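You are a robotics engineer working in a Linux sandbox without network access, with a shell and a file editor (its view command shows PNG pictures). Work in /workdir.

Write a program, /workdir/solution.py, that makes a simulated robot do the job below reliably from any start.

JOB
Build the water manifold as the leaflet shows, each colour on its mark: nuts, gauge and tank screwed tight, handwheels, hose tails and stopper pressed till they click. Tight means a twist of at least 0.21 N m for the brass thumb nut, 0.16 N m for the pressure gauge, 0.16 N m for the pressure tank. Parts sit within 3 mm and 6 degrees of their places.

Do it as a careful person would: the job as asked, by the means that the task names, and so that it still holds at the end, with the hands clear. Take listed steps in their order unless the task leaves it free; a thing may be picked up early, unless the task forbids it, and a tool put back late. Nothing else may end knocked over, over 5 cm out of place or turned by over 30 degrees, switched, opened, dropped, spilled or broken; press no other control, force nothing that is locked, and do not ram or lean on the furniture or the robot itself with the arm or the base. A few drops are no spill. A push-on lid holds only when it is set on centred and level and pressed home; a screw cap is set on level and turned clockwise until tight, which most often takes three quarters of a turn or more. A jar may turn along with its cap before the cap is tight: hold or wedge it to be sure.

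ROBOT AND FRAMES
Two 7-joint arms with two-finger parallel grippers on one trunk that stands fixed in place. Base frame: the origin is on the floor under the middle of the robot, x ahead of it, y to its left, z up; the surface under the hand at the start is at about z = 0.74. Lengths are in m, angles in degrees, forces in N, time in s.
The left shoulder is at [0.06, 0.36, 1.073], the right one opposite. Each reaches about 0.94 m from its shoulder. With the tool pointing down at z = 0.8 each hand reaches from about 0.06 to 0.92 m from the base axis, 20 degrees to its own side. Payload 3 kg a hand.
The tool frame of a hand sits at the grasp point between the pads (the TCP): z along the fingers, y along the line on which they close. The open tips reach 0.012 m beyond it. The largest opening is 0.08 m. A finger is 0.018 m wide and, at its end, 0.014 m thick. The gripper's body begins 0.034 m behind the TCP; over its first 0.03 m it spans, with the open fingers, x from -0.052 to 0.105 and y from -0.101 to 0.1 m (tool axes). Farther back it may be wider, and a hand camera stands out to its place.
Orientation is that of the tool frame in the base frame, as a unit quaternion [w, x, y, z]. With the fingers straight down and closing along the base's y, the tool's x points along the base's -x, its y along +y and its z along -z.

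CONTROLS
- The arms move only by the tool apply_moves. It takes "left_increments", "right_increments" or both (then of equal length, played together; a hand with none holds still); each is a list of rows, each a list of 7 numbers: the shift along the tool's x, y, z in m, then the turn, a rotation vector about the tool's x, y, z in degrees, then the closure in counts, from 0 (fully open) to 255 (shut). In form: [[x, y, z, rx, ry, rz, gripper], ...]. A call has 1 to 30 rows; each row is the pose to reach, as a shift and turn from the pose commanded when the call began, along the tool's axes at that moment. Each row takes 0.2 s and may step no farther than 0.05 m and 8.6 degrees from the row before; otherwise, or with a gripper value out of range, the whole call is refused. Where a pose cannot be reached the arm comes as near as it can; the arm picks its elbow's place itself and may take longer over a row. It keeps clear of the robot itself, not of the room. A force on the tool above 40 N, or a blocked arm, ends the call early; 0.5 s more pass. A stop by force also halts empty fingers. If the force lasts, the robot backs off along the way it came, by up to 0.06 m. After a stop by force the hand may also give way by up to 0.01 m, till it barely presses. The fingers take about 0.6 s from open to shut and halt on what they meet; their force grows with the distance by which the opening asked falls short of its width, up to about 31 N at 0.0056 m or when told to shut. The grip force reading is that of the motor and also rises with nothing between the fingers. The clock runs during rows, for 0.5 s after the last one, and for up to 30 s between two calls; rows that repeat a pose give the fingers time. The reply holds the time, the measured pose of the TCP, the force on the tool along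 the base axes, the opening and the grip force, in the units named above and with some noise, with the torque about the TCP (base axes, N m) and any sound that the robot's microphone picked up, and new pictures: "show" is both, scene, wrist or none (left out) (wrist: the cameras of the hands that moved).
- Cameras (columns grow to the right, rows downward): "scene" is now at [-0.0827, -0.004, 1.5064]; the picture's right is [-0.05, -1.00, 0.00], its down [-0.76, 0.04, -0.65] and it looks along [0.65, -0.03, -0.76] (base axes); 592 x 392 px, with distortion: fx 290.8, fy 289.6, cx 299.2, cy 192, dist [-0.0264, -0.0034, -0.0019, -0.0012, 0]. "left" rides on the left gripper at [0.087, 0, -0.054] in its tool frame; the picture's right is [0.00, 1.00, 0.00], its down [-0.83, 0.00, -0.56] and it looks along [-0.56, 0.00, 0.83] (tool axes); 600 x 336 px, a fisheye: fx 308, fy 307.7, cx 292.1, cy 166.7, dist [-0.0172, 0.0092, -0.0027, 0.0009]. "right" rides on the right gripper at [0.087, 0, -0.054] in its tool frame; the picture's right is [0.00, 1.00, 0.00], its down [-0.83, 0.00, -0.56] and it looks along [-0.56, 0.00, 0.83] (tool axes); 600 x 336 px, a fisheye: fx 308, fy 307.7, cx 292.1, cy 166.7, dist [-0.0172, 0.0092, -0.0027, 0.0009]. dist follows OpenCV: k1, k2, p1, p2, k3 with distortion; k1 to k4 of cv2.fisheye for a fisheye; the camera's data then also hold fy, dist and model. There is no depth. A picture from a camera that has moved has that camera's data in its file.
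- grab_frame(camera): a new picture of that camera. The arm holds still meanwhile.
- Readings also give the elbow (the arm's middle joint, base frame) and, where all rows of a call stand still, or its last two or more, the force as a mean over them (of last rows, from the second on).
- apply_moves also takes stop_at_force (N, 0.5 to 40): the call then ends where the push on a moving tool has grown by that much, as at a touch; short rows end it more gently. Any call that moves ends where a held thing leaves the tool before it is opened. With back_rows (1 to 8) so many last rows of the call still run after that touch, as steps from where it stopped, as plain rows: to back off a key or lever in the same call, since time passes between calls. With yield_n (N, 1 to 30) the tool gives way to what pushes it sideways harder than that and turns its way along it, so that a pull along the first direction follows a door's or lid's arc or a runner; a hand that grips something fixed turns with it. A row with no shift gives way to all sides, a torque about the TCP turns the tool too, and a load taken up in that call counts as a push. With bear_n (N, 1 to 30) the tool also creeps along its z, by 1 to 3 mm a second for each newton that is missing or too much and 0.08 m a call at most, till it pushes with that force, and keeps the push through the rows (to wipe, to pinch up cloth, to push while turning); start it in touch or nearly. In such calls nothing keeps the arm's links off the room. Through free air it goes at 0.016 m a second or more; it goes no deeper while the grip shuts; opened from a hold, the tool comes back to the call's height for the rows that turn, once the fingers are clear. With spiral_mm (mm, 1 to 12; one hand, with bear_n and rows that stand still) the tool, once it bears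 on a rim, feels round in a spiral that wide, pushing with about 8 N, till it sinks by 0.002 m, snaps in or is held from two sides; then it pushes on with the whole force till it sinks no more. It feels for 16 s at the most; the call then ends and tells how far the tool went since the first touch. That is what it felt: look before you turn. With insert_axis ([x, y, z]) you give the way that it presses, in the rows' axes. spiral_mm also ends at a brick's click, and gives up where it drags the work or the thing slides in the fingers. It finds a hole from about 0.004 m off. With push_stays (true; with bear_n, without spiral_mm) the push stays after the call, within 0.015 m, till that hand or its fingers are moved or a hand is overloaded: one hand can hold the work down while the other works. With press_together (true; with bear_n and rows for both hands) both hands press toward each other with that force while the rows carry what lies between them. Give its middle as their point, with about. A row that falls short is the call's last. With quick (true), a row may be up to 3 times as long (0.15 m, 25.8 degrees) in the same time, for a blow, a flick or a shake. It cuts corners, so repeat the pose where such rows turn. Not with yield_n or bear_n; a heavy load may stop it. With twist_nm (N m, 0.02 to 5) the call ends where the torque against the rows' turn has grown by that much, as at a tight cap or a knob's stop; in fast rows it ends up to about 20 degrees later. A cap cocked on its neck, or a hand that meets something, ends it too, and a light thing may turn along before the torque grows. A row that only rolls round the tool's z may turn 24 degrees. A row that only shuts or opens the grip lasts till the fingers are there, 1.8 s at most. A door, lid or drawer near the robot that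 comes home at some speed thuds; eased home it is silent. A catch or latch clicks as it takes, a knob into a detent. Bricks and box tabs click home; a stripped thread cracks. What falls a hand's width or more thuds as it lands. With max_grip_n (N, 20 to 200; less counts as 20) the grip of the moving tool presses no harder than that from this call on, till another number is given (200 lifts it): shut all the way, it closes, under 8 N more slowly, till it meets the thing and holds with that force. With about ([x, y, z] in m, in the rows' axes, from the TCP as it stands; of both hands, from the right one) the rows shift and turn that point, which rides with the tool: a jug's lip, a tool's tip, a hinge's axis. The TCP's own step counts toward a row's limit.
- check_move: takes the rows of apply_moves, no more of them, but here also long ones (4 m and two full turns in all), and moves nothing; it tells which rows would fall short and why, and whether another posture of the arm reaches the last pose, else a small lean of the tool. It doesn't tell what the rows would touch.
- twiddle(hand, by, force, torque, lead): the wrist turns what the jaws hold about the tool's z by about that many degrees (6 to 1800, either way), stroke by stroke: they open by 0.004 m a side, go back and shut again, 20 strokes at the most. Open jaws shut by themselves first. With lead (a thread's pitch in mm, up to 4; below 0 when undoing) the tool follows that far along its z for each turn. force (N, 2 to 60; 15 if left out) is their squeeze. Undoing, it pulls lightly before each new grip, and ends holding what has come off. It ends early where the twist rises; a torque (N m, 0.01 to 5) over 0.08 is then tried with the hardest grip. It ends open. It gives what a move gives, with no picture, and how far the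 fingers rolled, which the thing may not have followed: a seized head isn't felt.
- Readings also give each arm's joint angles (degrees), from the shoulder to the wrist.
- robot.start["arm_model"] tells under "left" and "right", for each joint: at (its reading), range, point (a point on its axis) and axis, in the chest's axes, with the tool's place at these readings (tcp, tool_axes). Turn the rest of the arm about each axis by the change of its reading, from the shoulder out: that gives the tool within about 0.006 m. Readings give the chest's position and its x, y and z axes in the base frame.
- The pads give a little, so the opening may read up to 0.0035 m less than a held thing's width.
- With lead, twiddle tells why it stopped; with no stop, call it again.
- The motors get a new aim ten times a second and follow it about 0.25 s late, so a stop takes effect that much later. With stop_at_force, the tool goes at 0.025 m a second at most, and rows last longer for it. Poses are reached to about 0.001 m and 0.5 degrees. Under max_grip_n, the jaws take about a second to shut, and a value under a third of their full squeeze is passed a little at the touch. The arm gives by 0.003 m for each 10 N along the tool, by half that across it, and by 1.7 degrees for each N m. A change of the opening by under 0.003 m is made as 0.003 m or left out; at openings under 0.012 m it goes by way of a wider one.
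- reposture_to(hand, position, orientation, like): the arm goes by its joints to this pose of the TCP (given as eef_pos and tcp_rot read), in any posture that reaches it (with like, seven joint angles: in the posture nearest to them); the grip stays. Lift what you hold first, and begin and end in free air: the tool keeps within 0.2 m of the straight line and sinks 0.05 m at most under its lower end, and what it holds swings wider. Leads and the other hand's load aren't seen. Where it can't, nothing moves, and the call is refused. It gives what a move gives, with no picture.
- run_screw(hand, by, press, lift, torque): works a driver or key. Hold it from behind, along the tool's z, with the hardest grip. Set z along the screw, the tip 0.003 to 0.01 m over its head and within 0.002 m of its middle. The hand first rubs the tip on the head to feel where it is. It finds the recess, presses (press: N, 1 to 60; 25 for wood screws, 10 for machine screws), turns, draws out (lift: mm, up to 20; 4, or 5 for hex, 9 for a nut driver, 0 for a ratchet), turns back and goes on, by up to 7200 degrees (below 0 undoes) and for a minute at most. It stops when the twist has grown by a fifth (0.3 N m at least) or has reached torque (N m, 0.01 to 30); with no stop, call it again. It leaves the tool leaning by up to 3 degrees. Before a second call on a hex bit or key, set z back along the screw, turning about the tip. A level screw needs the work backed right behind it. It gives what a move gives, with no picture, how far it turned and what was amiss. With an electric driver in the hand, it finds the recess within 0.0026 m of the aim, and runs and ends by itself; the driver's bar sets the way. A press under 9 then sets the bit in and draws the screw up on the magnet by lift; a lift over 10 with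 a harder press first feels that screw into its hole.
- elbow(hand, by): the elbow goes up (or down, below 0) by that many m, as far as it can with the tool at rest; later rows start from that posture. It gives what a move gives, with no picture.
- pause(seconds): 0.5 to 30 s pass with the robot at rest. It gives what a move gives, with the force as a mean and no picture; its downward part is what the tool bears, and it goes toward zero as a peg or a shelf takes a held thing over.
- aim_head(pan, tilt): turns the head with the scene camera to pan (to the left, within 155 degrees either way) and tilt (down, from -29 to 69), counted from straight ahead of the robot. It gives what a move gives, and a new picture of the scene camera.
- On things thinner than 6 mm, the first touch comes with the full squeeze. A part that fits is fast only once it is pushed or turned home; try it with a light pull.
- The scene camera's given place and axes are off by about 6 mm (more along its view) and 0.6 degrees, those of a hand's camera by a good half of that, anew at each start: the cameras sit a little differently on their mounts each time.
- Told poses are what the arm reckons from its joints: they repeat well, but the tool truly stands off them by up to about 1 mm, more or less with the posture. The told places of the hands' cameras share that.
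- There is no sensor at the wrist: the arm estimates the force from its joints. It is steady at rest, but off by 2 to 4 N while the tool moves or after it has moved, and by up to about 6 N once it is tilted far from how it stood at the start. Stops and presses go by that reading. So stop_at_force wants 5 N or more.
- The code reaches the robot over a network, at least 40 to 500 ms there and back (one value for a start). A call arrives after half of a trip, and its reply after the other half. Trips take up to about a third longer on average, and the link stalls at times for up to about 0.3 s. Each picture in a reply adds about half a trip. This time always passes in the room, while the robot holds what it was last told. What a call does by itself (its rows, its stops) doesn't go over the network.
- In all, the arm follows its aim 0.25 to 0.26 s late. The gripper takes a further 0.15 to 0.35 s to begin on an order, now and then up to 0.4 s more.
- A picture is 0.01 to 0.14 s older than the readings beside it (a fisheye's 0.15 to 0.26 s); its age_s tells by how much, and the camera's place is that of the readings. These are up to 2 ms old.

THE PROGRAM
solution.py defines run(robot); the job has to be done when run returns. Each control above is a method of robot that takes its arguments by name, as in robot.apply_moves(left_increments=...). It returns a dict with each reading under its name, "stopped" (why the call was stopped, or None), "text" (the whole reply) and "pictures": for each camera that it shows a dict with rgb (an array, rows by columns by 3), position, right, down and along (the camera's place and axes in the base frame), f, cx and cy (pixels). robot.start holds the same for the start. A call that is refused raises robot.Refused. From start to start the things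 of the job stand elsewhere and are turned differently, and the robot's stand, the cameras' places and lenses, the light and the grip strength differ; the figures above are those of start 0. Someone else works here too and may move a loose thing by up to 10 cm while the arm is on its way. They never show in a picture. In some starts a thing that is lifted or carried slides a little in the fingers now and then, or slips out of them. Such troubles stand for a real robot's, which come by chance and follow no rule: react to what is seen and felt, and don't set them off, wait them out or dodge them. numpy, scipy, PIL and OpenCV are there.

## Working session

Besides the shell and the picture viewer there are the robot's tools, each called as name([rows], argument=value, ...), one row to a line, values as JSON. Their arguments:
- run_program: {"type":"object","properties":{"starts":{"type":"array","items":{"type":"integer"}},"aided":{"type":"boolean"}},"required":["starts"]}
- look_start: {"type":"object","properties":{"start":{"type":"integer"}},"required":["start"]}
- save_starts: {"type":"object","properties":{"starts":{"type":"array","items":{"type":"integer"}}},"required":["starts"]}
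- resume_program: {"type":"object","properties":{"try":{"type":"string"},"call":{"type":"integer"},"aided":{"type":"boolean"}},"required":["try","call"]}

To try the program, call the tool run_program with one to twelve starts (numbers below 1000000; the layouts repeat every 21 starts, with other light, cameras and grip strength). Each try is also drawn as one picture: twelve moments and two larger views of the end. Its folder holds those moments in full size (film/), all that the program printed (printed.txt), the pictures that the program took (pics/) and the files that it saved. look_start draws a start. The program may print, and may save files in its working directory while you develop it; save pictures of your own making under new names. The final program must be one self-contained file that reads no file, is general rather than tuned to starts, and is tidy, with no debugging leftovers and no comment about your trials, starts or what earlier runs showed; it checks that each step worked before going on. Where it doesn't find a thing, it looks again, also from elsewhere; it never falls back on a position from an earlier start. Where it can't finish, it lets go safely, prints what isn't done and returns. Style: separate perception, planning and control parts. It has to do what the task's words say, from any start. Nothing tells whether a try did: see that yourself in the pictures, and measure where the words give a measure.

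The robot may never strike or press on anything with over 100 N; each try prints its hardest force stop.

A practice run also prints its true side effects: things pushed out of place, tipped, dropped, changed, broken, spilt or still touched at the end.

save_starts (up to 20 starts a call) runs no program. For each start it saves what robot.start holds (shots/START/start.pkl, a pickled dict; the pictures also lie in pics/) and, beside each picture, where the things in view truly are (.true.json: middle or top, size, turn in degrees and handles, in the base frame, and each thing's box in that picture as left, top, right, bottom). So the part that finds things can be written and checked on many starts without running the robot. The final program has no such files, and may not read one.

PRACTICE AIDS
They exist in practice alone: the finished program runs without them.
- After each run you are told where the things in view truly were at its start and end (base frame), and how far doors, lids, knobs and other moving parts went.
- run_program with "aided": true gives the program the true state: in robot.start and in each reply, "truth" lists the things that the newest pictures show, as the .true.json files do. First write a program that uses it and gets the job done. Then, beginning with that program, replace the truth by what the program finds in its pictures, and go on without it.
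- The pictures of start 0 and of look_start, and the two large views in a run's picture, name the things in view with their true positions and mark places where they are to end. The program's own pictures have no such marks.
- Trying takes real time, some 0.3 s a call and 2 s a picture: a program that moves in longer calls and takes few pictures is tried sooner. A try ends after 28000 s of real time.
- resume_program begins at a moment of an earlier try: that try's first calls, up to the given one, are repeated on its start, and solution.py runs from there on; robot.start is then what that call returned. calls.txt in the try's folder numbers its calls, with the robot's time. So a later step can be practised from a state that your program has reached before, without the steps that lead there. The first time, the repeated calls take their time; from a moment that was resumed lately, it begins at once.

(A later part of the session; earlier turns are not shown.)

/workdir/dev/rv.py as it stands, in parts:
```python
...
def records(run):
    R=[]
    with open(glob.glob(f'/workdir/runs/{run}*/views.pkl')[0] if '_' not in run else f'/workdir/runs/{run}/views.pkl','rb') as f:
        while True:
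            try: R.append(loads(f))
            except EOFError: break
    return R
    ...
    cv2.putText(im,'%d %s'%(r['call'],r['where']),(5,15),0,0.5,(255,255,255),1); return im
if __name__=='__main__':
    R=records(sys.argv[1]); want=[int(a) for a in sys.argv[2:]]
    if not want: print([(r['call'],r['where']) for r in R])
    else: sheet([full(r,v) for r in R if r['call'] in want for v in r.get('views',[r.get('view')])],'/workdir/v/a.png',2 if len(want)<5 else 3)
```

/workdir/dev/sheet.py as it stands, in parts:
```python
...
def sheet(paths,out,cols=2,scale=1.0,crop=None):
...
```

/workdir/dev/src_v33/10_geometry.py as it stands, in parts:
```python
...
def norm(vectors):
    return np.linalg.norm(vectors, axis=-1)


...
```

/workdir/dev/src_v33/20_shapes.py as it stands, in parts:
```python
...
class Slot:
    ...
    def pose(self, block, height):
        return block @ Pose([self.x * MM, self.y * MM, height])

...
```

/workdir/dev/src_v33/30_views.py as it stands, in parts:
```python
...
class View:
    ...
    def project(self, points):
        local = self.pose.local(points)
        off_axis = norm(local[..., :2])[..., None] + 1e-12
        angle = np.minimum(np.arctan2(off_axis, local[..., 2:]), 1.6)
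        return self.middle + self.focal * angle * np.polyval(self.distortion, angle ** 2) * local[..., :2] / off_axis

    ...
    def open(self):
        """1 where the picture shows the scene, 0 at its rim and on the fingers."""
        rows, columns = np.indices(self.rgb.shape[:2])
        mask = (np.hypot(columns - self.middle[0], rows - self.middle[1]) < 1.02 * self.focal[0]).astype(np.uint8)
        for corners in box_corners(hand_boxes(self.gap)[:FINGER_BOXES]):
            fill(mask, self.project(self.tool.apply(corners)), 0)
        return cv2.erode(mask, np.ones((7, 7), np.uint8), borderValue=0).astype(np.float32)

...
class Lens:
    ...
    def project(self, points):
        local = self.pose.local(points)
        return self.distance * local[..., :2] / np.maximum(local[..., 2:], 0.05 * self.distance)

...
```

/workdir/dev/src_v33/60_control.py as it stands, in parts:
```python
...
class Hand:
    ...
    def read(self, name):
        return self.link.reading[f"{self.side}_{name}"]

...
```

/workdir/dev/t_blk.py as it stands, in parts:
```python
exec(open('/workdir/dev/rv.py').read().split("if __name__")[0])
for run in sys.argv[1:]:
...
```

```bash
cd /workdir; export OMP_NUM_THREADS=1; cat > /tmp/z.py <<'E'
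exec(open('/workdir/dev/rv.py').read().split("if __name__")[0])
ims=[]
for run,calls,p in (('033_start151',(476,523),(0.636,-0.183,0.808)),('033_start153',(407,453,461,512),(0.577,-0.117,0.821))):
    for r in records(run):
        if r['call'] in calls:
            vs=r.get('views',[r.get('view')])
            vs=sorted(vs,key=lambda v:norm(v.pose.p-np.array(p)))[:2]
            for v in vs:
                u=v.project(np.array([p]))[0]
                im=v.rgb if hasattr(v,'rgb') else None
                x,y=int(u[0]),int(u[1])
                im=np.pad(np.asarray(im),((80,80),(80,80),(0,0)))
                c=im[y+80-50:y+80+50,x+80-60:x+80+60]
                if c.shape[:2]!=(100,120): continue
                c=cv2.resize(np.clip(c.astype(float)*215/v.white.mean(),0,255).astype(np.uint8),None,fx=3,fy=3,interpolation=cv2.INTER_CUBIC)
                cv2.putText(c,'%s %d'%(run[-3:],r['call']),(5,15),0,0.5,(255,255,0),1)
                ims.append(c)
sheet(ims,'/workdir/v/a.png',4)
E
python3 /tmp/z.py; grep -n "^class View" -A40 dev/src/30_views.py | head -70
```

```text
70:class View:
71-    """A picture of a wrist camera, with the state of its arm."""
72-
73-    def __init__(self, picture, side, joints, tool, gap):
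74-        self.rgb, self.side, self.joints, self.told_tool, self.gap = picture["rgb"], side, joints, tool, gap
75-        self.focal, self.middle = np.array([picture["f"], picture["fy"]]), np.array([picture["cx"], picture["cy"]])
76-        self.distortion = np.r_[picture["dist"][::-1], 1]
77-        self.told = Pose(picture["position"], axes_from(picture["along"], picture["down"]))
78-        self.pose, self.tool, self.white = self.told, tool, USUAL_WHITE
79-
80-    def calibrate(self, calibration):
81-        deflection = calibration.deflection(self.joints)
82-        self.pose = deflection @ self.told @ calibration.mount
83-        self.tool = deflection @ self.told_tool @ calibration.fingers
84-        if self.white is not calibration.white:
85-            self.white = calibration.white
86-            self.__dict__.pop("odds", None)
87-        return self
88-
89-    def project(self, points):
90-        local = self.pose.local(points)
91-        off_axis = norm(local[..., :2])[..., None] + 1e-12
92-        angle = np.minimum(np.arctan2(off_axis, local[..., 2:]), 1.6)
93-        return self.middle + self.focal * angle * np.polyval(self.distortion, angle ** 2) * local[..., :2] / off_axis
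94-
95-    @cached_property
96-    def open(self):
97-        """1 where the picture shows the scene, 0 at its rim and on the fingers."""
98-        rows, columns = np.indices(self.rgb.shape[:2])
99-        mask = (np.hypot(columns - self.middle[0], rows - self.middle[1]) < 1.02 * self.focal[0]).astype(np.uint8)
100-        for corners in box_corners(hand_boxes(self.gap)[:FINGER_BOXES]):
101-            fill(mask, self.project(self.tool.apply(corners)), 0)
102-        return cv2.erode(mask, np.ones((7, 7), np.uint8), borderValue=0).astype(np.float32)
103-
104-    @cached_property
105-    def odds(self):
106-        return colour_odds(self.shades, self.white) * self.open[..., None]
107-
108-    @cached_property
109-    def shades(self):
110-        return self.rgb.astype(np.float32)
```

View /workdir/v/a.png

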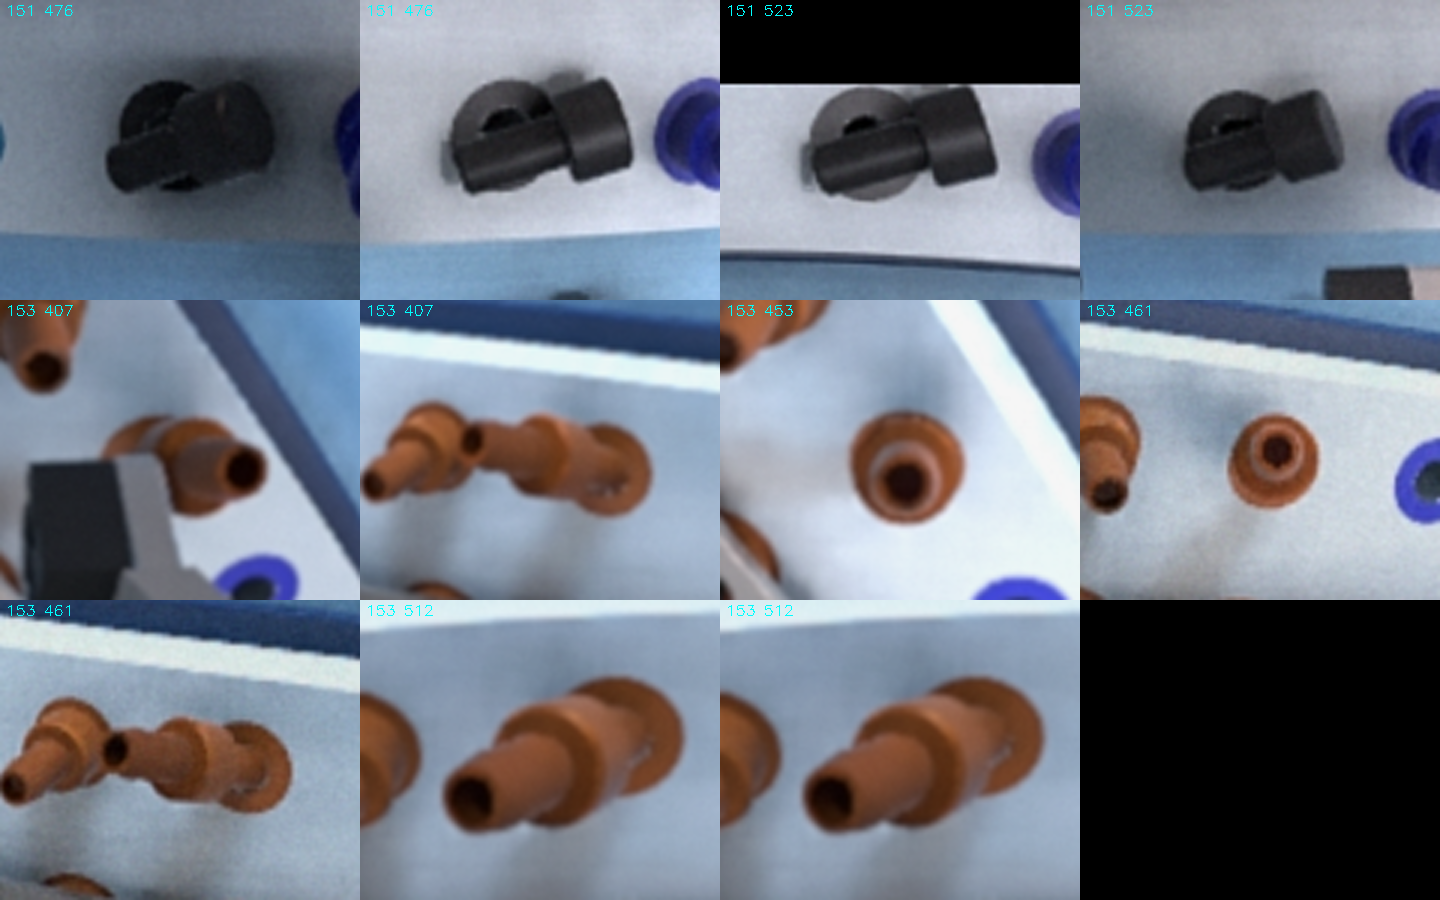

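```bash
cd /workdir; sed -n 1,266p dev/src/40_scene.py | sed -n 95,266p; cat dev/t_job.py | head -30
```

```text
def find_board(views, block):
    """The board's pose by its rim, or None."""
    pattern = [(BENCH, 1, rectangle((-445, 445), (-185, 190))), (BENCH, -1, rectangle((-420, 420), (-165, 165))),
               (BENCH, 0, rectangle((-395, 395), (-145, 140)))]
    plan = FloorPlan(views, BOARD_TOP, block.p, (0.4, 0.65), cell=4 * MM)
    pose, score = plan.match(pattern, np.arange(-120, -60, 2))
    say("board", round(score, 2))  #DBG
    if score <= 0.15:
        return None
    return fit_pose(Body(BOARD, pose), views, (8, 5, 3), FLAT, others=[Body(BLOCK, block)]).body.pose


def find_leaflet(views, board):
    """The leaflet's pose by its lower edge, or None."""
    pattern = [(GREY, -1, rectangle((-240, 240), (-20, 20))), (GREY, 1, rectangle((-210, 210), (0, 20)))]
    plan = FloorPlan(views, BENCH_HEIGHT + 4 * MM, board.apply([0, 0.27, 0]), (0.15, 0.45), cell=4 * MM)
    pose, score = plan.match(pattern, np.arange(-115, -65, 2))
    sheet = Body(LEAFLET, pose @ Pose(R=turn(AHEAD, LEAFLET_SLOPE)))
    say("leaflet", round(score, 2))  #DBG
    return fit_pose(sheet, views, (10, 6, 3), FLAT).body.pose if score > 0.3 else None


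class Scene:
    """What is known of the workplace: the furniture, the loose parts and the slots that are filled or were tried."""

    ZONE = ((-0.56, 0.56), (-0.23, 0.42))

    def __init__(self, block, board, leaflet, filled, tried=(), hands=(), unconfirmed=()):
        self.block, self.board, self.leaflet = block, board, leaflet
        self.filled, self.tried, self.loose, self.hands = filled, tried, [], hands
        self.unconfirmed = unconfirmed

    def installed(self, slot):
        return Body(slot.kind.installed, slot.pose(self.block, slot.kind.seated))

    def bodies(self, *without):
        """Everything that stands on the bench, without the given loose parts and slots."""
        back_sheet = self.leaflet.turned(turn(UP, 180), self.leaflet.apply(2 * LEAFLET.middle))
        return [Body(BLOCK, self.block), Body(HOLDERS, self.board),
                Body(LEAFLET, self.leaflet), Body(LEAFLET, back_sheet),
                *(self.installed(slot) for slot in self.filled if slot not in without),
                *(body for body in self.loose if body not in without)]

    def floor(self, points):
        """The height of bench, board or block under each point."""
        def over(pose, solid):
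            local = pose.local(points)[..., :2]
            return ((local > solid.bounds[0][:2]) & (local < solid.bounds[1][:2])).all(-1)
        levels = [over(self.block, BLOCK.solids[1]), over(self.board, BOARD.solids[0])]
        return np.select(levels, [BLOCK_TOP, BOARD_TOP], BENCH_HEIGHT)

    def in_zone(self, point):
        return all(low < value < high for value, (low, high) in zip(self.board.local(point), self.ZONE))

    def denials(self, body):
        """How often a close view has failed to show such a part in this very place."""
        return sum(other.kind is body.kind and norm(other.centre - body.centre) < 3 * MM for other in self.unconfirmed)

    def missing(self):
        """The kinds of which not every piece is accounted for."""
        known = [thing.kind for thing in self.loose + self.filled + [hand.load for hand in self.hands if hand.load]]
        return [kind for kind in [PLATE, *ROUND_PARTS] if known.count(kind) < kind.count]


def resting(kind, axes, spot, floor):
    """A body with these axes that has its middle over `spot` and its lowest point at height `floor`."""
    lowest = ((kind.skin - kind.middle) @ axes[2]).min()
    return Body(kind, Pose(np.r_[spot[:2], floor - lowest] - axes @ kind.middle, axes))


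def best_views(views, point, count):
    """The views that show the point from nearest and most steeply."""
    rim = point + circle(0.025, 0, 6)
    merits = [view.shows(rim).mean() ** 2 * unit(view.pose.p - point)[2] / norm(view.pose.p - point) for view in views]
    return [views[i] for i in np.argsort(merits)[::-1][:count] if merits[i] > 0.35 * max(merits)]


def blobs_in(views, scene, known):
    """The patches of colour that no known body accounts for, the largest first."""
    found = []
    for view in views:
        nadir = np.r_[view.pose.p[:2], BOARD_TOP + 15 * MM]
        chip = Chip(view, nadir, 1.3 * norm(view.pose.p - nadir), known, cell=2.5 * MM, hiding=False)
        found += [(area * unit(view.pose.p - point)[2] ** 2, colour, point) for area, colour, point in chip.blobs()
                  if 90 < area < 8000 and scene.in_zone(point)]
    return sorted(found, key=lambda blob: -blob[0])


def weigh(body, chips):
    """The evidence for the body in square mm, and its share of what could show of the body."""
    evidence, shown, whole = sum(chip.evidence(body) for chip in chips)
    return evidence, evidence / max(shown, 0.3 * whole, 1)


def floor_gap(body, scene):
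    return np.percentile(body.skin[:, 2] - scene.floor(body.skin), 1)


def plausibility(body, scene):
    """Less than 1 for a body that floats, sinks into the floor, stands on its head or leans."""
    gap = floor_gap(body, scene)
    tolerance = 0.5 if body.kind.is_disc or body.tilt < 30 else 15
    leans = min(abs(body.tilt - tilt) for tilt in body.kind.rests) > tolerance
    borne = np.interp(abs(gap) / MM, (1, 4, 13, 18), (1, 0.7, 0.7, 0.4))
    return borne * (0.75 if body.tilt > 110 else 1) * (0.8 if leans else 1)


def guesses_at(kinds, centre, floor, chips):
    """The few ways in which parts of these kinds would best explain the colours round a spot."""
    span = np.arange(-27, 28, 1.5)
    shifts = np.array(list(itertools.product(span, span, (0, -9, 8)))) * MM
    moves = [(chip.project(centre + shifts) - chip.half)[None] for chip in chips]
    scored = []
    for kind in kinds:
        for tilt in kind.rests + kind.leans:
            for yaw in range(0, 360, 360 if tilt % 180 == 0 else 45 if kind.is_disc else 15):
                body = resting(kind, turn(UP, yaw) @ turn(LEFT, tilt), centre, floor)
                sums = sum(chip.evidence_when_shifted(body, move)[0] for chip, move in zip(chips, moves))
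                score = sums.max() * (1 if tilt in kind.rests else 0.85)
                scored.append((score, Body(kind, body.pose.shifted(shifts[sums.argmax()]))))
    scored.sort(key=lambda guess: -guess[0])
    guesses = []
    for score, body in scored:
        alike = [other for other in guesses if other.kind is body.kind]
        distinct = all(angle_between(body.pose.z, other.pose.z) > 35 for other in alike)
        likely = score > (0.6 if alike else 0.5) * scored[0][0] > 0
        if likely and (body.tilt < 1 or not alike or distinct and len(guesses) < 4):
            guesses.append(body)
    return guesses


def identify(kinds, spot, views, scene, known):
    """The part of these kinds that best explains the views round a spot, or None."""
    centre = np.r_[spot[:2], scene.floor(spot) + 18 * MM]
    views = best_views(views, centre, 4)
    if not views:
        return None
    chips = [Chip(view, centre, 0.035 + max(kind.radius for kind in kinds), known) for view in views]
    fits = []
    for guess in guesses_at(kinds, centre, scene.floor(spot), chips):
        fits.append(fit_pose(guess, views, others=known))
        free = fits[-1].body
        if (gap := floor_gap(free, scene)) < -MM:
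            raised = Body(free.kind, free.pose.shifted(-gap * UP))
            fits[-1] = fit_pose(raised, views, (4, 3, 2, 2), AT_HEIGHT, others=known)
        if round(guess.tilt) in guess.kind.rests:
            axes = turn(UP, heading(free.pose.z)) @ turn(LEFT, guess.tilt)
            flat = resting(guess.kind, axes, free.centre, scene.floor(free.centre))
            fits.append(fit_pose(flat, views, (4, 3, 2, 2), RESTING, others=known))
    results = []
    for fit in fits:
        evidence, share = weigh(fit.body, chips)
        results.append((evidence * (1 - fit.error) * plausibility(fit.body, scene), share, fit))
    if not results:
        return None
    best, share, fit = max(results, key=lambda result: result[0])
    rival = max((score for score, _, other in results if other.body.kind is not fit.body.kind), default=0)
    fit.body.doubtful = rival > 0.75 * best or plausibility(fit.body, scene) < 0.6 or fit.body.tilt > 120
    fit.body.note = (share, fit.agreement, fit.error, [(r[2].body.kind.name, round(r[2].body.tilt), round(heading(r[2].body.pose.z)), round(r[0])) for r in results])  #DBG
    return fit.body if share > 0.37 and fit.agreement > 0.35 else None


def find_plate(scene, views):
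    """The keeper plate, where the views show it lying loose, or None."""
    pattern = [(GREY, -0.5, rectangle((-165, 165), (-28, 28))), (GREY, 1, rectangle((-149, 149), (-16, 16)))]
    plan = FloorPlan(views, BOARD_TOP + 13 * MM, scene.board.p, (0.4, 0.6), cell=4 * MM)
    pose, score = plan.match(pattern, range(0, 180, 3))
    fit = fit_pose(Body(PLATE, pose.shifted(-5 * MM * UP)), views, leeway=UNROLLED, axes=pose.R, others=scene.bodies())
    say("plate", round(score, 2), round(fit.agreement, 2), fit.body.pose.p, fit.body.tilt)  #DBG
    return fit.body if score > 0.4 and fit.agreement > 0.4 else None


exec(open('dev/rv.py').read().split("if __name__")[0])
import re
def job_at(run,call):
    job,_=loads(open(f'/workdir/runs/{run}/ckpt_{call}.pkl','rb')); reading={}
    for l in open(f'/workdir/runs/{run}/calls.log'):
        if int(l.split()[0])>call: break
        side='left' if l.split()[3]=='l' else 'right'; q=[float(x) for x in re.search(r' q \[(.*?)\]',l).group(1).split(',')]
        h=next(h for h in job.hands if h.side==side); p,R,_,_=h.chain.forward(np.radians(q)[None])
        reading.update({side+'_joint angles':q,side+'_eef_pos':p[0],side+'_tcp_rot':np.roll(Rotation.from_matrix(R[0]).as_quat(),1),side+'_finger_gap':float(re.search(r'gap (\S+)',l).group(1))})
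    job.link.reading=reading; return job
if __name__=='__main__':
  for run,call,kind in (('026_start100',477,HANDWHEELS[RED]),('026_start91',504,TANK),('026_start93',451,GAUGE)):
    job=job_at(run,call); P=job.planner; P.start_afresh()
    for i in range(4):
        t=time.time(); a=P.fetch(kind)
        if not a: print(run,None); break
        print(run,describe(a),'arm room %.0f'%(Obstacles(job.scene).forearm_room(a.forearm)*1000),'%.1fs'%(time.time()-t)); P.refuse(a)
```

```bash
cd /workdir; grep -n "^class Chip" -A100 dev/src/30_views.py | head -150
```

```text
329:class Chip:
330-    """An undistorted cut-out of a view round a point, without what other bodies hide or account for."""
331-
332-    def __init__(self, view, centre, radius, others, cell=1.5 * MM, hiding=True):
333-        self.lens, self.cell, self.half = Lens(view.pose.p, centre), cell, int(radius / cell)
334-        span = np.arange(-self.half, self.half + 1) * cell
335-        depth = np.full((len(span), len(span)), self.lens.distance)
336-        self.points = self.lens.pose.apply(np.stack([*np.meshgrid(span, span), depth], -1))
337-        self.odds = np.ascontiguousarray(np.moveaxis(sample(view.odds, view.project(self.points)), -1, 0))
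338-        masks = np.zeros((len(self.odds) + 1, *self.odds.shape[1:]), np.uint8)
339-        for body, solid, flat in self.lens.neighbours(others, 1.5 * radius):
340-            accounted = range(HOLE) if body.kind is LEAFLET else {solid.colour, BLACK, PALE, GREY}
341-            for channel in [-1] if hiding and self.lens.may_hide(body, solid, centre) else accounted:
342-                fill(masks[channel], self.half + flat / cell, 1)
343-        masks = np.array([cv2.dilate(mask, np.ones((3, 3), np.uint8)) for mask in masks]) > 0
344-        self.odds[masks[-1] | masks[:-1] & (self.odds > 0)] = 0
345-
346-    def project(self, points):
347-        return self.half + self.lens.project(points) / self.cell
348-
349-    def paint(self, body):
350-        """The body's colours in this picture, without their blurred borders."""
351-        canvas = np.full(self.odds.shape[1:], 255, np.uint8)
352-        for solid in self.lens.back_to_front(body):
353-            fill(canvas, self.project(body.pose.apply(solid.corners)), solid.colour)
354-        cross = cv2.getStructuringElement(cv2.MORPH_CROSS, (3, 3))
355-        canvas[cv2.morphologyEx(canvas, cv2.MORPH_GRADIENT, cross) > 0] = 255
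356-        return canvas
357-
358-    def evidence(self, body):
359-        """The colour odds summed over the body's picture, the area that shows and the whole area, in square mm."""
360-        canvas = self.paint(body)
361-        rows, columns = np.nonzero(canvas != 255)
362-        odds = self.odds[canvas[rows, columns], rows, columns]
363-        return (self.cell / MM) ** 2 * np.array([odds.sum(), np.count_nonzero(odds), len(odds)])
364-
365-    def evidence_when_shifted(self, body, shifts):
366-        """The same sum, with the body shifted in the picture by each of `shifts`."""
367-        canvas = self.paint(body)
368-        left, top, width, height = cv2.boundingRect((canvas != 255).astype(np.uint8))
369-        cut = canvas[top:top + height, left:left + width]
370-        response = sum(cv2.matchTemplate(self.odds[colour], (cut == colour).astype(np.float32), cv2.TM_CCORR)
371-                       for colour in body.kind.colours)
372-        return (self.cell / MM) ** 2 * sample(response, shifts + [left, top])
373-
374-    def blobs(self):
375-        """The area, colour and middle of each patch in a part's colour."""
376-        for colour in (RED, BLUE, BRASS, BLACK, PALE):
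377-            mask = cv2.morphologyEx((self.odds[colour] > 0.3).astype(np.uint8), cv2.MORPH_OPEN, np.ones((3, 3)))
378-            _, labels, stats, _ = cv2.connectedComponentsWithStats(mask)
379-            for label, area in enumerate(stats[1:, 4] * (self.cell / MM) ** 2, 1):
380-                yield area, colour, self.points[labels == label].mean(0)
381-
382-
383-class FloorPlan:
384-    """The colour odds on a level plane, from the views that look most steeply on each spot."""
385-
386-    def __init__(self, views, height, middle, half_size, cell=3 * MM):
387-        self.cell = cell
388-        self.corner = np.r_[np.subtract(middle[:2], half_size), height]
389-        rows, columns = np.indices((2 * np.array(half_size)[::-1] / cell).astype(int))
390-        self.points = self.corner + np.stack([columns, rows, 0 * rows], -1) * cell
391-        total, weight = 0, 1e-9
392-        for view in views:
393-            pixels = view.project(self.points)
394-            steep = (unit(view.pose.p - self.points)[..., 2:] ** 10).astype(np.float32)
395-            total = total + steep * sample(view.odds, pixels)
396-            weight = weight + steep * sample(view.open, pixels)[..., None]
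397-        self.odds = (total / weight).astype(np.float32)
398-
399-    def match(self, patches, yaws):
400-        """Where a flat pattern of (colour, weight, corners) fits best: its pose, and its mean odds."""
401-        best = (-np.inf, None)
402-        for yaw in yaws:
403-            turned = [(corners @ turn(UP, yaw).T)[:, :2] / self.cell for _, _, corners in patches]
404-            low, high = np.floor(np.vstack(turned).min(0)), np.ceil(np.vstack(turned).max(0))
405-            templates = {colour: np.zeros((high - low + 1).astype(int)[::-1], np.float32) for colour, _, _ in patches}
406-            for (colour, weight, _), flat in zip(patches, turned):
407-                fill(templates[colour], flat - low, weight)
408-            response = sum(cv2.matchTemplate(np.ascontiguousarray(self.odds[..., colour]), template, cv2.TM_CCORR)
409-                           for colour, template in templates.items())
410-            _, peak, _, place = cv2.minMaxLoc(response / sum(np.abs(t).sum() for t in templates.values()))
411-            if peak > best[0]:
412-                best = (peak, flat_pose(self.corner + np.r_[place - low, 0] * self.cell, yaw))
413-        return best[1], best[0]
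```

```bash
cd /workdir; sed -n 153,260p dev/src/20_shapes.py; sed -n 1,68p dev/src/30_views.py; grep -n "class Lens" -A50 dev/src/30_views.py
```

```text
               rests=(0, 79, 180), leans=(100,), flat_ends=True,
               grips=((38, 20.6, ALONG), (11, 11.6, ACROSS + REVERSED), (31, 20.6, ACROSS)),
               lodged=-8 * MM, entered=-22.7 * MM, seated=-24 * MM, clicks=True)
TAILS = {RED: hose_tail("red", RED, 1), BLUE: hose_tail("blue", BLUE, 2), BLACK: STOPPER}
NUT = Kind("thumb nut", [lathe(BLACK, (0, 3), (0.1, 3)), lathe(BRASS, (0.1, 7), (6.1, 7)),
                         lathe(BRASS, (6.1, 14.45), (15.3, 14.45)), lathe(BLACK, (15.3, 3), (15.4, 3))],
           count=2, rests=(0, 180), leans=(35, 90, 145),
           grips=((15, 28.6, ALONG), (9, 28.6, (135,)), (2, 28.6, REVERSED)),
           touch=30 * MM, lodged=24 * MM, entered=19.3 * MM, seated=13 * MM, turns=6.0, torque=0.21)
GAUGE = Kind("pressure gauge", [THREAD, lathe(BRASS, (12, 8.4), (31.4, 8.4)), lathe(BLACK, (31.4, 20.6), (49.5, 20.6)),
                                lathe(PALE, (49.5, 19.2), (50, 19.2))],
             rests=(0, 65, 90, 180), flat_ends=True,
             grips=((47, 41.2, ALONG), (19, 16.8, ACROSS), (15, 16.8, ACROSS + REVERSED)),
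             lodged=-3.8 * MM, entered=-7.5 * MM, seated=-12 * MM, turns=3.0, torque=0.16)
TANK = Kind("pressure tank", [
    THREAD, lathe(BRASS, (12, 9), (32, 9)), lathe(BLACK, (103.4, 3.8), (111.6, 3.8)),
    lathe(BRASS, (32, 11), (36, 19), (40, 23.6), (44, 24.9), (89, 24.9), (93, 23.5), (97, 19), (101, 11), (103.4, 4))],
    rests=(0, 90), leans=(75,), grips=((85, 50.2, ALONG), (55, 50.2, ACROSS)),
    lodged=-3.8 * MM, entered=-7.5 * MM, seated=-12 * MM, turns=3.0, torque=0.16)
FOOT = Kind("threaded foot", [THREAD])
ROUND_PARTS = [*CARTRIDGES.values(), *TAILS.values(), *HANDWHEELS.values(), NUT, GAUGE, TANK]

PORT_XS, END_X, VALVE_ROW, TAIL_ROW = (-78, -26, 26, 78), 134, -30, 30
VALVE_MARKS, TAIL_MARKS = (BLUE, BLUE, RED, RED), (BLUE, BLUE, RED, BLACK)
PLATE = Kind("keeper plate", [cuboid(GREY, (-149, 149), (-16, 16), (0, 5)),
                              *(lathe(HOLE, (5, 8), (5.1, 8), at=(x, 0)) for x in PORT_XS),
                              *(lathe(HOLE, (5, 4), (5.1, 4), at=(x, 0)) for x in (-END_X, END_X))],
             touch=37 * MM, lodged=12 * MM, entered=8 * MM, seated=8 * MM)


def mark(colour, radius, x, y):
    return lathe(colour, (0, radius), (0.1, radius), at=(x, y))


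# The block's origin lies on its top, amid the coloured marks.
MARKS = Kind("marks", [*(mark(colour, 17.5, x, VALVE_ROW) for x, colour in zip(PORT_XS, VALVE_MARKS)),
                       *(mark(colour, 13, x, TAIL_ROW) for x, colour in zip(PORT_XS, TAIL_MARKS)),
                       *(mark(BRASS, 10.4, x, TAIL_ROW) for x in (-END_X, END_X))])
BLOCK = Kind("block", [
    cuboid(WOOD, (-173, 173), (-72, 68), (-50, -38)), cuboid(PALE, (-158, 158), (-60, 56), (-38, 0)),
    cuboid(BLUE, (-184, -158), (-7, 7), (-27, -13)), cuboid(RED, (158, 184), (-7, 7), (-27, -13)), *MARKS.solids,
    *(lathe(BRASS, (0, 7), (8, 7), at=(x, VALVE_ROW)) for x in (-END_X, END_X)),
    *(lathe(GREY, (8, 3), (30, 3), at=(x, VALVE_ROW)) for x in (-END_X, END_X))])
BLOCK_HEIGHT, BOARD_HEIGHT, BENCH_HEIGHT = 50 * MM, 9 * MM, 0.74

# The board's origin lies amid its top; it carries ring holders and two cradles for the plate.
BOARD = Kind("board", [cuboid(WOOD, (-420, 420), (-165, 165), (-0.1, 0), spacing=1000)])
BOARD_RIM = Kind("rim", [*(cuboid(WOOD, (-420, 420), (y, y), (-9, 0)) for y in (-165, 165)),
                         *(cuboid(WOOD, (x, x), (-165, 165), (-9, 0)) for x in (-420, 420))])
HOLDERS = Kind("holders", [
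    *(lathe(WOOD, (0, radius), (height, radius), at=(side * x, y)) for side in (-1, 1) for x, y, radius, height in (
        (250, -125, 12, 12), (325, -125, 12, 12), (250, 20, 17.5, 8), (325, 20, 17.5, 8), (270, 115, 18, 12))),
    *(cuboid(WOOD, (x - 5, x + 5), (-137, -93), (0, 10)) for x in (-104, 104))])
IN_CRADLES = np.array([0, -115, 7.5]) * MM

# The leaflet's origin lies amid its lower edge, with y up the sheet.
LEAFLET = Kind("leaflet", [cuboid(GREY, (-210, 210), (0, 300), (-1, 0))])
LEAFLET_SLOPE = 62


@dataclass(eq=False)
class Slot:
    """The place of a part on the block."""
    kind: Kind
    x: float
    y: float

    def pose(self, block, height):
        return block @ Pose([self.x * MM, self.y * MM, height])

    def __str__(self):
        return f"{self.kind.name} at {self.x:+} mm along the block"


# The parts in the order that the leaflet gives.
SLOTS = [*(Slot(CARTRIDGES[colour], x, VALVE_ROW) for x, colour in zip(PORT_XS, VALVE_MARKS)),
         Slot(PLATE, 0, VALVE_ROW), Slot(NUT, -END_X, VALVE_ROW), Slot(NUT, END_X, VALVE_ROW),
         *(Slot(TAILS[colour], x, TAIL_ROW) for x, colour in zip(PORT_XS, TAIL_MARKS)),
         *(Slot(HANDWHEELS[colour], x, VALVE_ROW) for x, colour in zip(PORT_XS, VALVE_MARKS)),
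         Slot(GAUGE, -END_X, TAIL_ROW), Slot(TANK, END_X, TAIL_ROW)]


def hand_boxes(gap):
    """The hand as boxes in the tool frame: the fingers, then palm, housing, camera, stalk and wrist."""
    h = gap / 2 / MM
    finger = [((-9, 9), (h, h + 14), (-34, 12)), ((-10, 10), (h, h + 19), (-34, -6)),
              ((-11, 11), (h, h + 26), (-34, -16))]
    mirrored = [(x, (-y[1], -y[0]), z) for x, y, z in finger]
    body = [((-18, 18), (-101, 101), (-60, -34)), ((-23, 23), (-102, 102), (-100, -60)),
            ((-27, 27), (-70, 70), (-100, -40)), ((-53, -25), (-20, 20), (-82, -38)),
            ((70, 118), (-20, 20), (-85, -41)), ((25, 75), (-12, 12), (-100, -60)),
            ((-60, 60), (-60, 60), (-290, -100))]
    return np.array(finger + mirrored + body) * MM


FINGER_BOXES, FINGER_REACH, WIDEST_OPENING = 6, 12 * MM, 80 * MM

# The edges of a pad that the hand's camera sees, as pairs of ends; y counts from the pad's face.
PAD_EDGES = np.array([((8.13, 4, 10.14), (8.13, 8.5, 10.14)), ((8.13, 10.07, 7.1), (8.13, 10.07, -2.7)),
                      ((5.1, 8.37, -5.75), (-5.1, 8.37, -5.75)), ((-8.13, 8.5, -5.75), (-8.13, 4, -5.75))]) * MM


def box_round(points):
    return np.column_stack([points.min(0), points.max(0)])[None]


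def box_corners(boxes):
    return boxes[:, [0, 1, 2], np.array(list(itertools.product((0, 1), repeat=3)))]


# ======================================================================================
# Perception: pictures, colours and the fitting of shapes
# ======================================================================================

USUAL_WHITE = np.array([200.0, 190, 175])


def sample(image, pixels):
    """The image at (column, row) positions, given in an array of rows and columns; zero outside it."""
    return cv2.remap(image, pixels.astype(np.float32), None, cv2.INTER_LINEAR)


def fill(canvas, pixels, value):
    hull = cv2.convexHull(np.clip(pixels * 16, -1e6, 1e6).astype(np.int32))
    cv2.fillConvexPoly(canvas, hull, value, shift=4)


def chroma(rgb):
    """Redness and yellowness, which hardly change with light and shade."""
    return -np.diff(np.log(rgb + 4.0), axis=-1)


def haze(image):
    small = cv2.resize(image, None, fx=1 / 8, fy=1 / 8, interpolation=cv2.INTER_AREA)
    return cv2.resize(cv2.GaussianBlur(small, (0, 0), 3), image.shape[::-1])


def widened(image):
    return cv2.dilate(image, np.ones((5, 5)))


def rimmed(patches, colour):
    """True on those of the patches that have the colour along a good part of their rim."""
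    count, labels = cv2.connectedComponents(patches.astype(np.uint8))
    owners = widened(labels.astype(np.float32)).astype(int) * ~patches
    shares = np.bincount(owners.flat, colour.flat, count) / (np.bincount(owners.flat, minlength=count) + 1)
    return patches & (shares > 0.13)[labels]


def colour_odds(rgb, white):
    """For each colour, from -1 (surely not) to 1 (surely), given how the camera shows the block's top."""
    smooth = cv2.GaussianBlur(rgb, (0, 0), 0.6)
    redness, yellowness = np.moveaxis(chroma(smooth) - chroma(white), -1, 0).astype(np.float32)
    light = smooth[..., 0] / np.float32(white[0])
    red = expit((redness - 0.48 - 0.2 * np.maximum(yellowness - 0.2, 0)) / 0.04)
    blue = expit((-0.27 - yellowness - 0.5 * redness) / 0.04)
    brass = expit((yellowness - 0.7) / 0.05) * (1 - red)
    grey = expit((0.2 - yellowness - 0.5 * redness) / 0.03) * (1 - blue)
    brown = np.clip(1 - red - blue - brass - grey, 1e-4, 1)
    ground = haze(brown * light) / haze(brown)
    dark = expit((np.minimum(0.45, 0.8 * ground) - light) / 0.03)
    sooty = expit((0.5 - light / ground) / 0.04) * expit((0.36 - redness) / 0.03)
    black = np.maximum(grey * dark + brown * sooty, expit((0.36 - light / ground) / 0.03) * brass)
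    black *= 1 - widened(blue)
    bright = expit((light / ground - 1.03) / 0.03)
    gleam = expit((yellowness - 0.26 - 2.8 * redness) / 0.04) * expit((yellowness - 0.1) / 0.03)
    brass = np.maximum(brass, bright * gleam)
    brass = np.maximum(brass, bright * cv2.morphologyEx(brass, cv2.MORPH_CLOSE, np.ones((9, 9))))
    glare = (smooth[..., :2] > np.minimum(1.12 * white[:2], 245)).all(-1) & (brass < 0.5)
    brass = np.maximum(brass, rimmed(glare, brass))
    fringe = widened(brass * (1 - black)) * widened(np.maximum(grey * (1 - dark), blue))
    brass = np.maximum(brass, fringe * brown)
    wood = expit((0.14 + 1.3 * redness - yellowness) / 0.025)
    chances = [red, blue, brass, black, grey * (1 - dark), grey, brown * wood, brown * (1 - wood), 1 - grey]
    return 2 * np.stack(chances, -1) - 1

119:class Lens:
120-    """An ideal camera at `eye` that is aimed at `target`; its picture is in metres at the target."""
121-
122-    def __init__(self, eye, target):
123-        self.eye, self.distance = eye, norm(target - eye)
124-        self.pose = Pose(eye, swing(UP, target - eye))
125-
126-    def project(self, points):
127-        local = self.pose.local(points)
128-        return self.distance * local[..., :2] / np.maximum(local[..., 2:], 0.05 * self.distance)
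129-
130-    def back_to_front(self, body):
131-        eye = body.pose.local(self.eye)
132-        level = [abs(np.clip(eye[2], solid.bounds[0][2], solid.bounds[1][2]) - eye[2]) for solid in body.kind.solids]
133-        return [body.kind.solids[i] for i in np.argsort(level, kind="stable")[::-1]]
134-
135-    def neighbours(self, bodies, radius):
136-        """The solids of other bodies near the target in the picture, each with its body and its picture."""
137-        for body in bodies:
138-            depth, size = self.pose.local(body.centre)[2], 2 * body.kind.radius
139-            if depth > size and norm(self.project(body.centre)) > radius + size * self.distance / depth:
140-                continue
141-            for solid in body.kind.solids:
142-                points = body.pose.apply(solid.corners if len(solid.corners) > 8 or depth > size else solid.skin)
143-                points = points[unit(points - self.eye) @ self.pose.z > 0.2]
144-                if len(points) > 2:
145-                    yield body, solid, self.project(points)
146-
147-    def may_hide(self, body, solid, points):
148-        """Whether the solid lies nearer to the eye than each of the points."""
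149-        eye, points = body.pose.local(self.eye), body.pose.local(points)
150-        nearest = np.clip(points, *solid.bounds)
151-        return ((points - nearest) * (eye - nearest)).sum(-1) < 0
152-
153-
154-def hull_of(flat):
155-    """Indices of the convex hull of flat points, and the outward normal of the edge after each."""
156-    ring = cv2.convexHull((flat / MM).astype(np.float32), returnPoints=False)[:, 0]
157-    edges = unit(flat[np.roll(ring, -1)] - flat[ring])
158-    return ring, edges[:, ::-1] * [1, -1]
159-
160-
161-def outside_by(flat, points):
162-    """How far each point lies outside the convex hull of the flat points (negative inside)."""
163-    ring, normals = hull_of(flat)
164-    return (points @ normals.T - (flat[ring] * normals).sum(1)).max(1)
165-
166-
167-def outline(body, eye, others=(), spacing=1.5 * MM):
168-    """Points on the body's visible borders, their tangents, the colour within, and its own colour beyond or else -1."""
169-    lens = Lens(eye, body.centre)
```

```bash
cd /workdir; grep -n "Chip(\|def first_found\|^BLOCK_TOP\|BLOCK_TOP =" dev/src/*.py; sed -n 327,379p dev/src/40_scene.py; cat dev/lib.py | head -30
```

```text
dev/src/40_scene.py:8:BLOCK_TOP = BOARD_TOP + BLOCK_HEIGHT
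dev/src/40_scene.py:177:        chip = Chip(view, nadir, 1.3 * norm(view.pose.p - nadir), known, cell=2.5 * MM, hiding=False)
dev/src/40_scene.py:232:    chips = [Chip(view, centre, 0.035 + max(kind.radius for kind in kinds), known) for view in views]
dev/src/40_scene.py:298:    return weigh(body, [Chip(view, body.centre, 1.3 * body.kind.radius, others)])[1]
dev/src/50_planning.py:68:def first_found(results):
def see_load(load, views, scene):
    """Where the views show a held part to be in the hand; the first view is the holder's own."""
    tool, body, others = views[0].tool, Body(load.kind, views[0].tool @ load.pose), scene.bodies()

    def fit_slid(start, reaches=(12, 8, 6, 4, 3, 2, 2)):
        return fit_pose(start, views, reaches, SLID_IN_HAND, axes_from(-UP, tool.y), others, tool.p)

    firm = fit_pose(body, views, (8, 5, 3, 2, 2), IN_HAND, tool.R, others)
    slid = fit_slid(body, (18, 12, 8, 6, 4, 3, 2, 2))
    if min(firm.agreement, slid.agreement) < 0.35 and max(firm.agreement, slid.agreement) < 0.6:
        starts = [Body(body.kind, body.pose.turned(turn(tool.y, angle), tool.p).shifted(-sag * UP))
                  for angle, sag in itertools.product((-24, -12, 0, 12, 24), (0, 8 * MM))]
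        likeliest = max(starts, key=lambda start: sum(share_in(view, start, []) for view in views))
        slid = closer(slid, fit_slid(likeliest))
    if slid.error < firm.error - 0.17 and slid.agreement < 0.7:
        slid = closer(slid, fit_slid(slid.body))
    fit = slid if slid.error < firm.error - 0.17 and slid.support > 12 else firm
    say("load", load.kind.name, "firm %.2f slid %.2f ag %.2f n %d" % (firm.error, slid.error, fit.agreement, fit.support), "was", load.pose.p / MM, load.pose.z, "is", tool.local(fit.body.pose.p) / MM, fit.body.pose.z @ tool.R)  #DBG
    return replace(load, pose=tool.inverse() @ fit.body.pose) if fit.agreement > 0.35 else load


def see_foot(load, view, scene):
    """Where a held part that stands on the block is in the hand, going by its threaded foot if that shows."""
    body, others = Body(load.kind, view.tool @ load.pose), scene.bodies()
    fit = fit_pose(body, [view], (8, 5, 3, 2, 2), STANDING, view.tool.R, others)
    pose = fit.body.pose if fit.agreement > 0.35 else body.pose
    above = Body(replace(load.kind, solids=load.kind.solids[1:]), pose)
    foot = fit_pose(Body(FOOT, pose), [view], (6, 4, 3, 2, 2), SLIDING, others=[above, *others])
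    say("foot: body ag %.2f" % fit.agreement, view.tool.local(pose.p) / MM, pose.z @ view.tool.R, "was", load.pose.p / MM, "foot %d of %d" % (foot.support, foot.shown), view.tool.local(foot.body.pose.p) / MM)  #DBG
    if foot.support > max(4, foot.shown / 2):
        pose = foot.body.pose
    return replace(load, pose=view.tool.inverse() @ pose)


def fit_marks(scene, block, views, leeway, held=()):
    """The block's marks fitted to the views, leaving out what the parts hide of them."""
    marks = Body(MARKS, block.shifted((BLOCK_TOP - block.p[2]) * UP))
    others = [*held, *(Body(slot.kind.installed, slot.pose(marks.pose, slot.kind.seated)) for slot in scene.filled)]
    fit = fit_pose(marks, views, (8, 5, 3, 2, 2), leeway, others=others)
    if fit.agreement < 0.75:
        fit = closer(fit, fit_pose(marks, views, (24, 16, 10, 6, 4, 2, 2), leeway, others=others))
    return fit


def follow_block(scene, views, held=()):
    """Brings the block's pose up to date; false if the views show that its marks are not about where they were."""
    fit = fit_marks(scene, scene.block, views, NUDGED, held)
    say("block ag %.2f n %d" % (fit.agreement, fit.support), (fit.body.pose.p - scene.block.p) / MM, round(wrap(heading(fit.body.pose.x) - heading(scene.block.x)), 2))  #DBG
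    if found := fit.support > 3 + fit.shown / 2:
        scene.block = fit.body.pose
    return found or fit.shown < 20


import glob,pickle,time,sys,os
VERBOSE=[False]
def say(*a):
    if VERBOSE[0]: print(*a)
def keep(*a,**k): pass
for f in sorted(glob.glob('/workdir/dev/src/*.py')): exec(compile(open(f).read(),f,'exec'))
sys.path.insert(0,'/workdir')
from sheet import sheet
STARTS=(0,1,3,4,5,6,7,9,10,13,15,16)
def told(r,s): return Pose(r[s+'_eef_pos'],Rotation.from_quat(r[s+'_tcp_rot'],scalar_first=True).as_matrix())
def mkview(r,s): return View(r['pictures'][s],s,np.radians(r[s+'_joint angles']),told(r,s),r[s+'_finger_gap'])
def dataset(st,run='006'):
    L=pickle.load(open(f'/workdir/runs/{run}_start{st}/log.pkl','rb'))
    return L,[mkview(r,s) for r in L[1:] for s in r.get('pictures',{})]
def draw(view,bodies,gain=1.0,scale=1,colour=(0,255,0)):
    im=cv2.resize(np.clip(view.rgb[:,:,::-1]*float(gain),0,255).astype(np.uint8),None,fx=scale,fy=scale,interpolation=cv2.INTER_CUBIC)
    for b in bodies:
        if view.pose.local(b.centre)[2]<0.02: continue
        for u,v in (view.project(outline(b,view.pose.p,spacing=0.0015)[0])+0.5)*scale-0.5:
            if 0<=u<im.shape[1]-1 and 0<=v<im.shape[0]-1: im[int(round(v)),int(round(u))]=colour
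    return im
COL=np.array([[0,0,255],[255,0,0],[0,255,255],[0,0,0],[255,255,255],[0,0,0],[80,130,190],[40,110,60],[0,0,0]],float)
def classes(odds):
    p=(odds+1)/2; p[...,GREY]=0; p[...,HOLE]=0; p[...,WOOD]*=1-p[...,BLACK]; p[...,BENCH]*=1-p[...,BLACK]
    return np.clip(p@COL*(np.abs(odds).sum(-1,keepdims=True)>0)+128*(np.abs(odds).sum(-1,keepdims=True)==0),0,255).astype(np.uint8)
def calset(st):
    L,V=dataset(st); P,x=pickle.load(open(f'/workdir/dev/cal{st}.pkl','rb'))
    for v,(p,R) in zip(V,P): v.tool=Pose(p,R)@v.told.inverse()@v.told_tool; v.pose=Pose(p,R)
    B=flat_pose(x[12:15],np.degrees(x[15])); pts=B.apply([[x*MM,0.003,0] for x in range(-140,141,10)])
    for side in SIDES:
```

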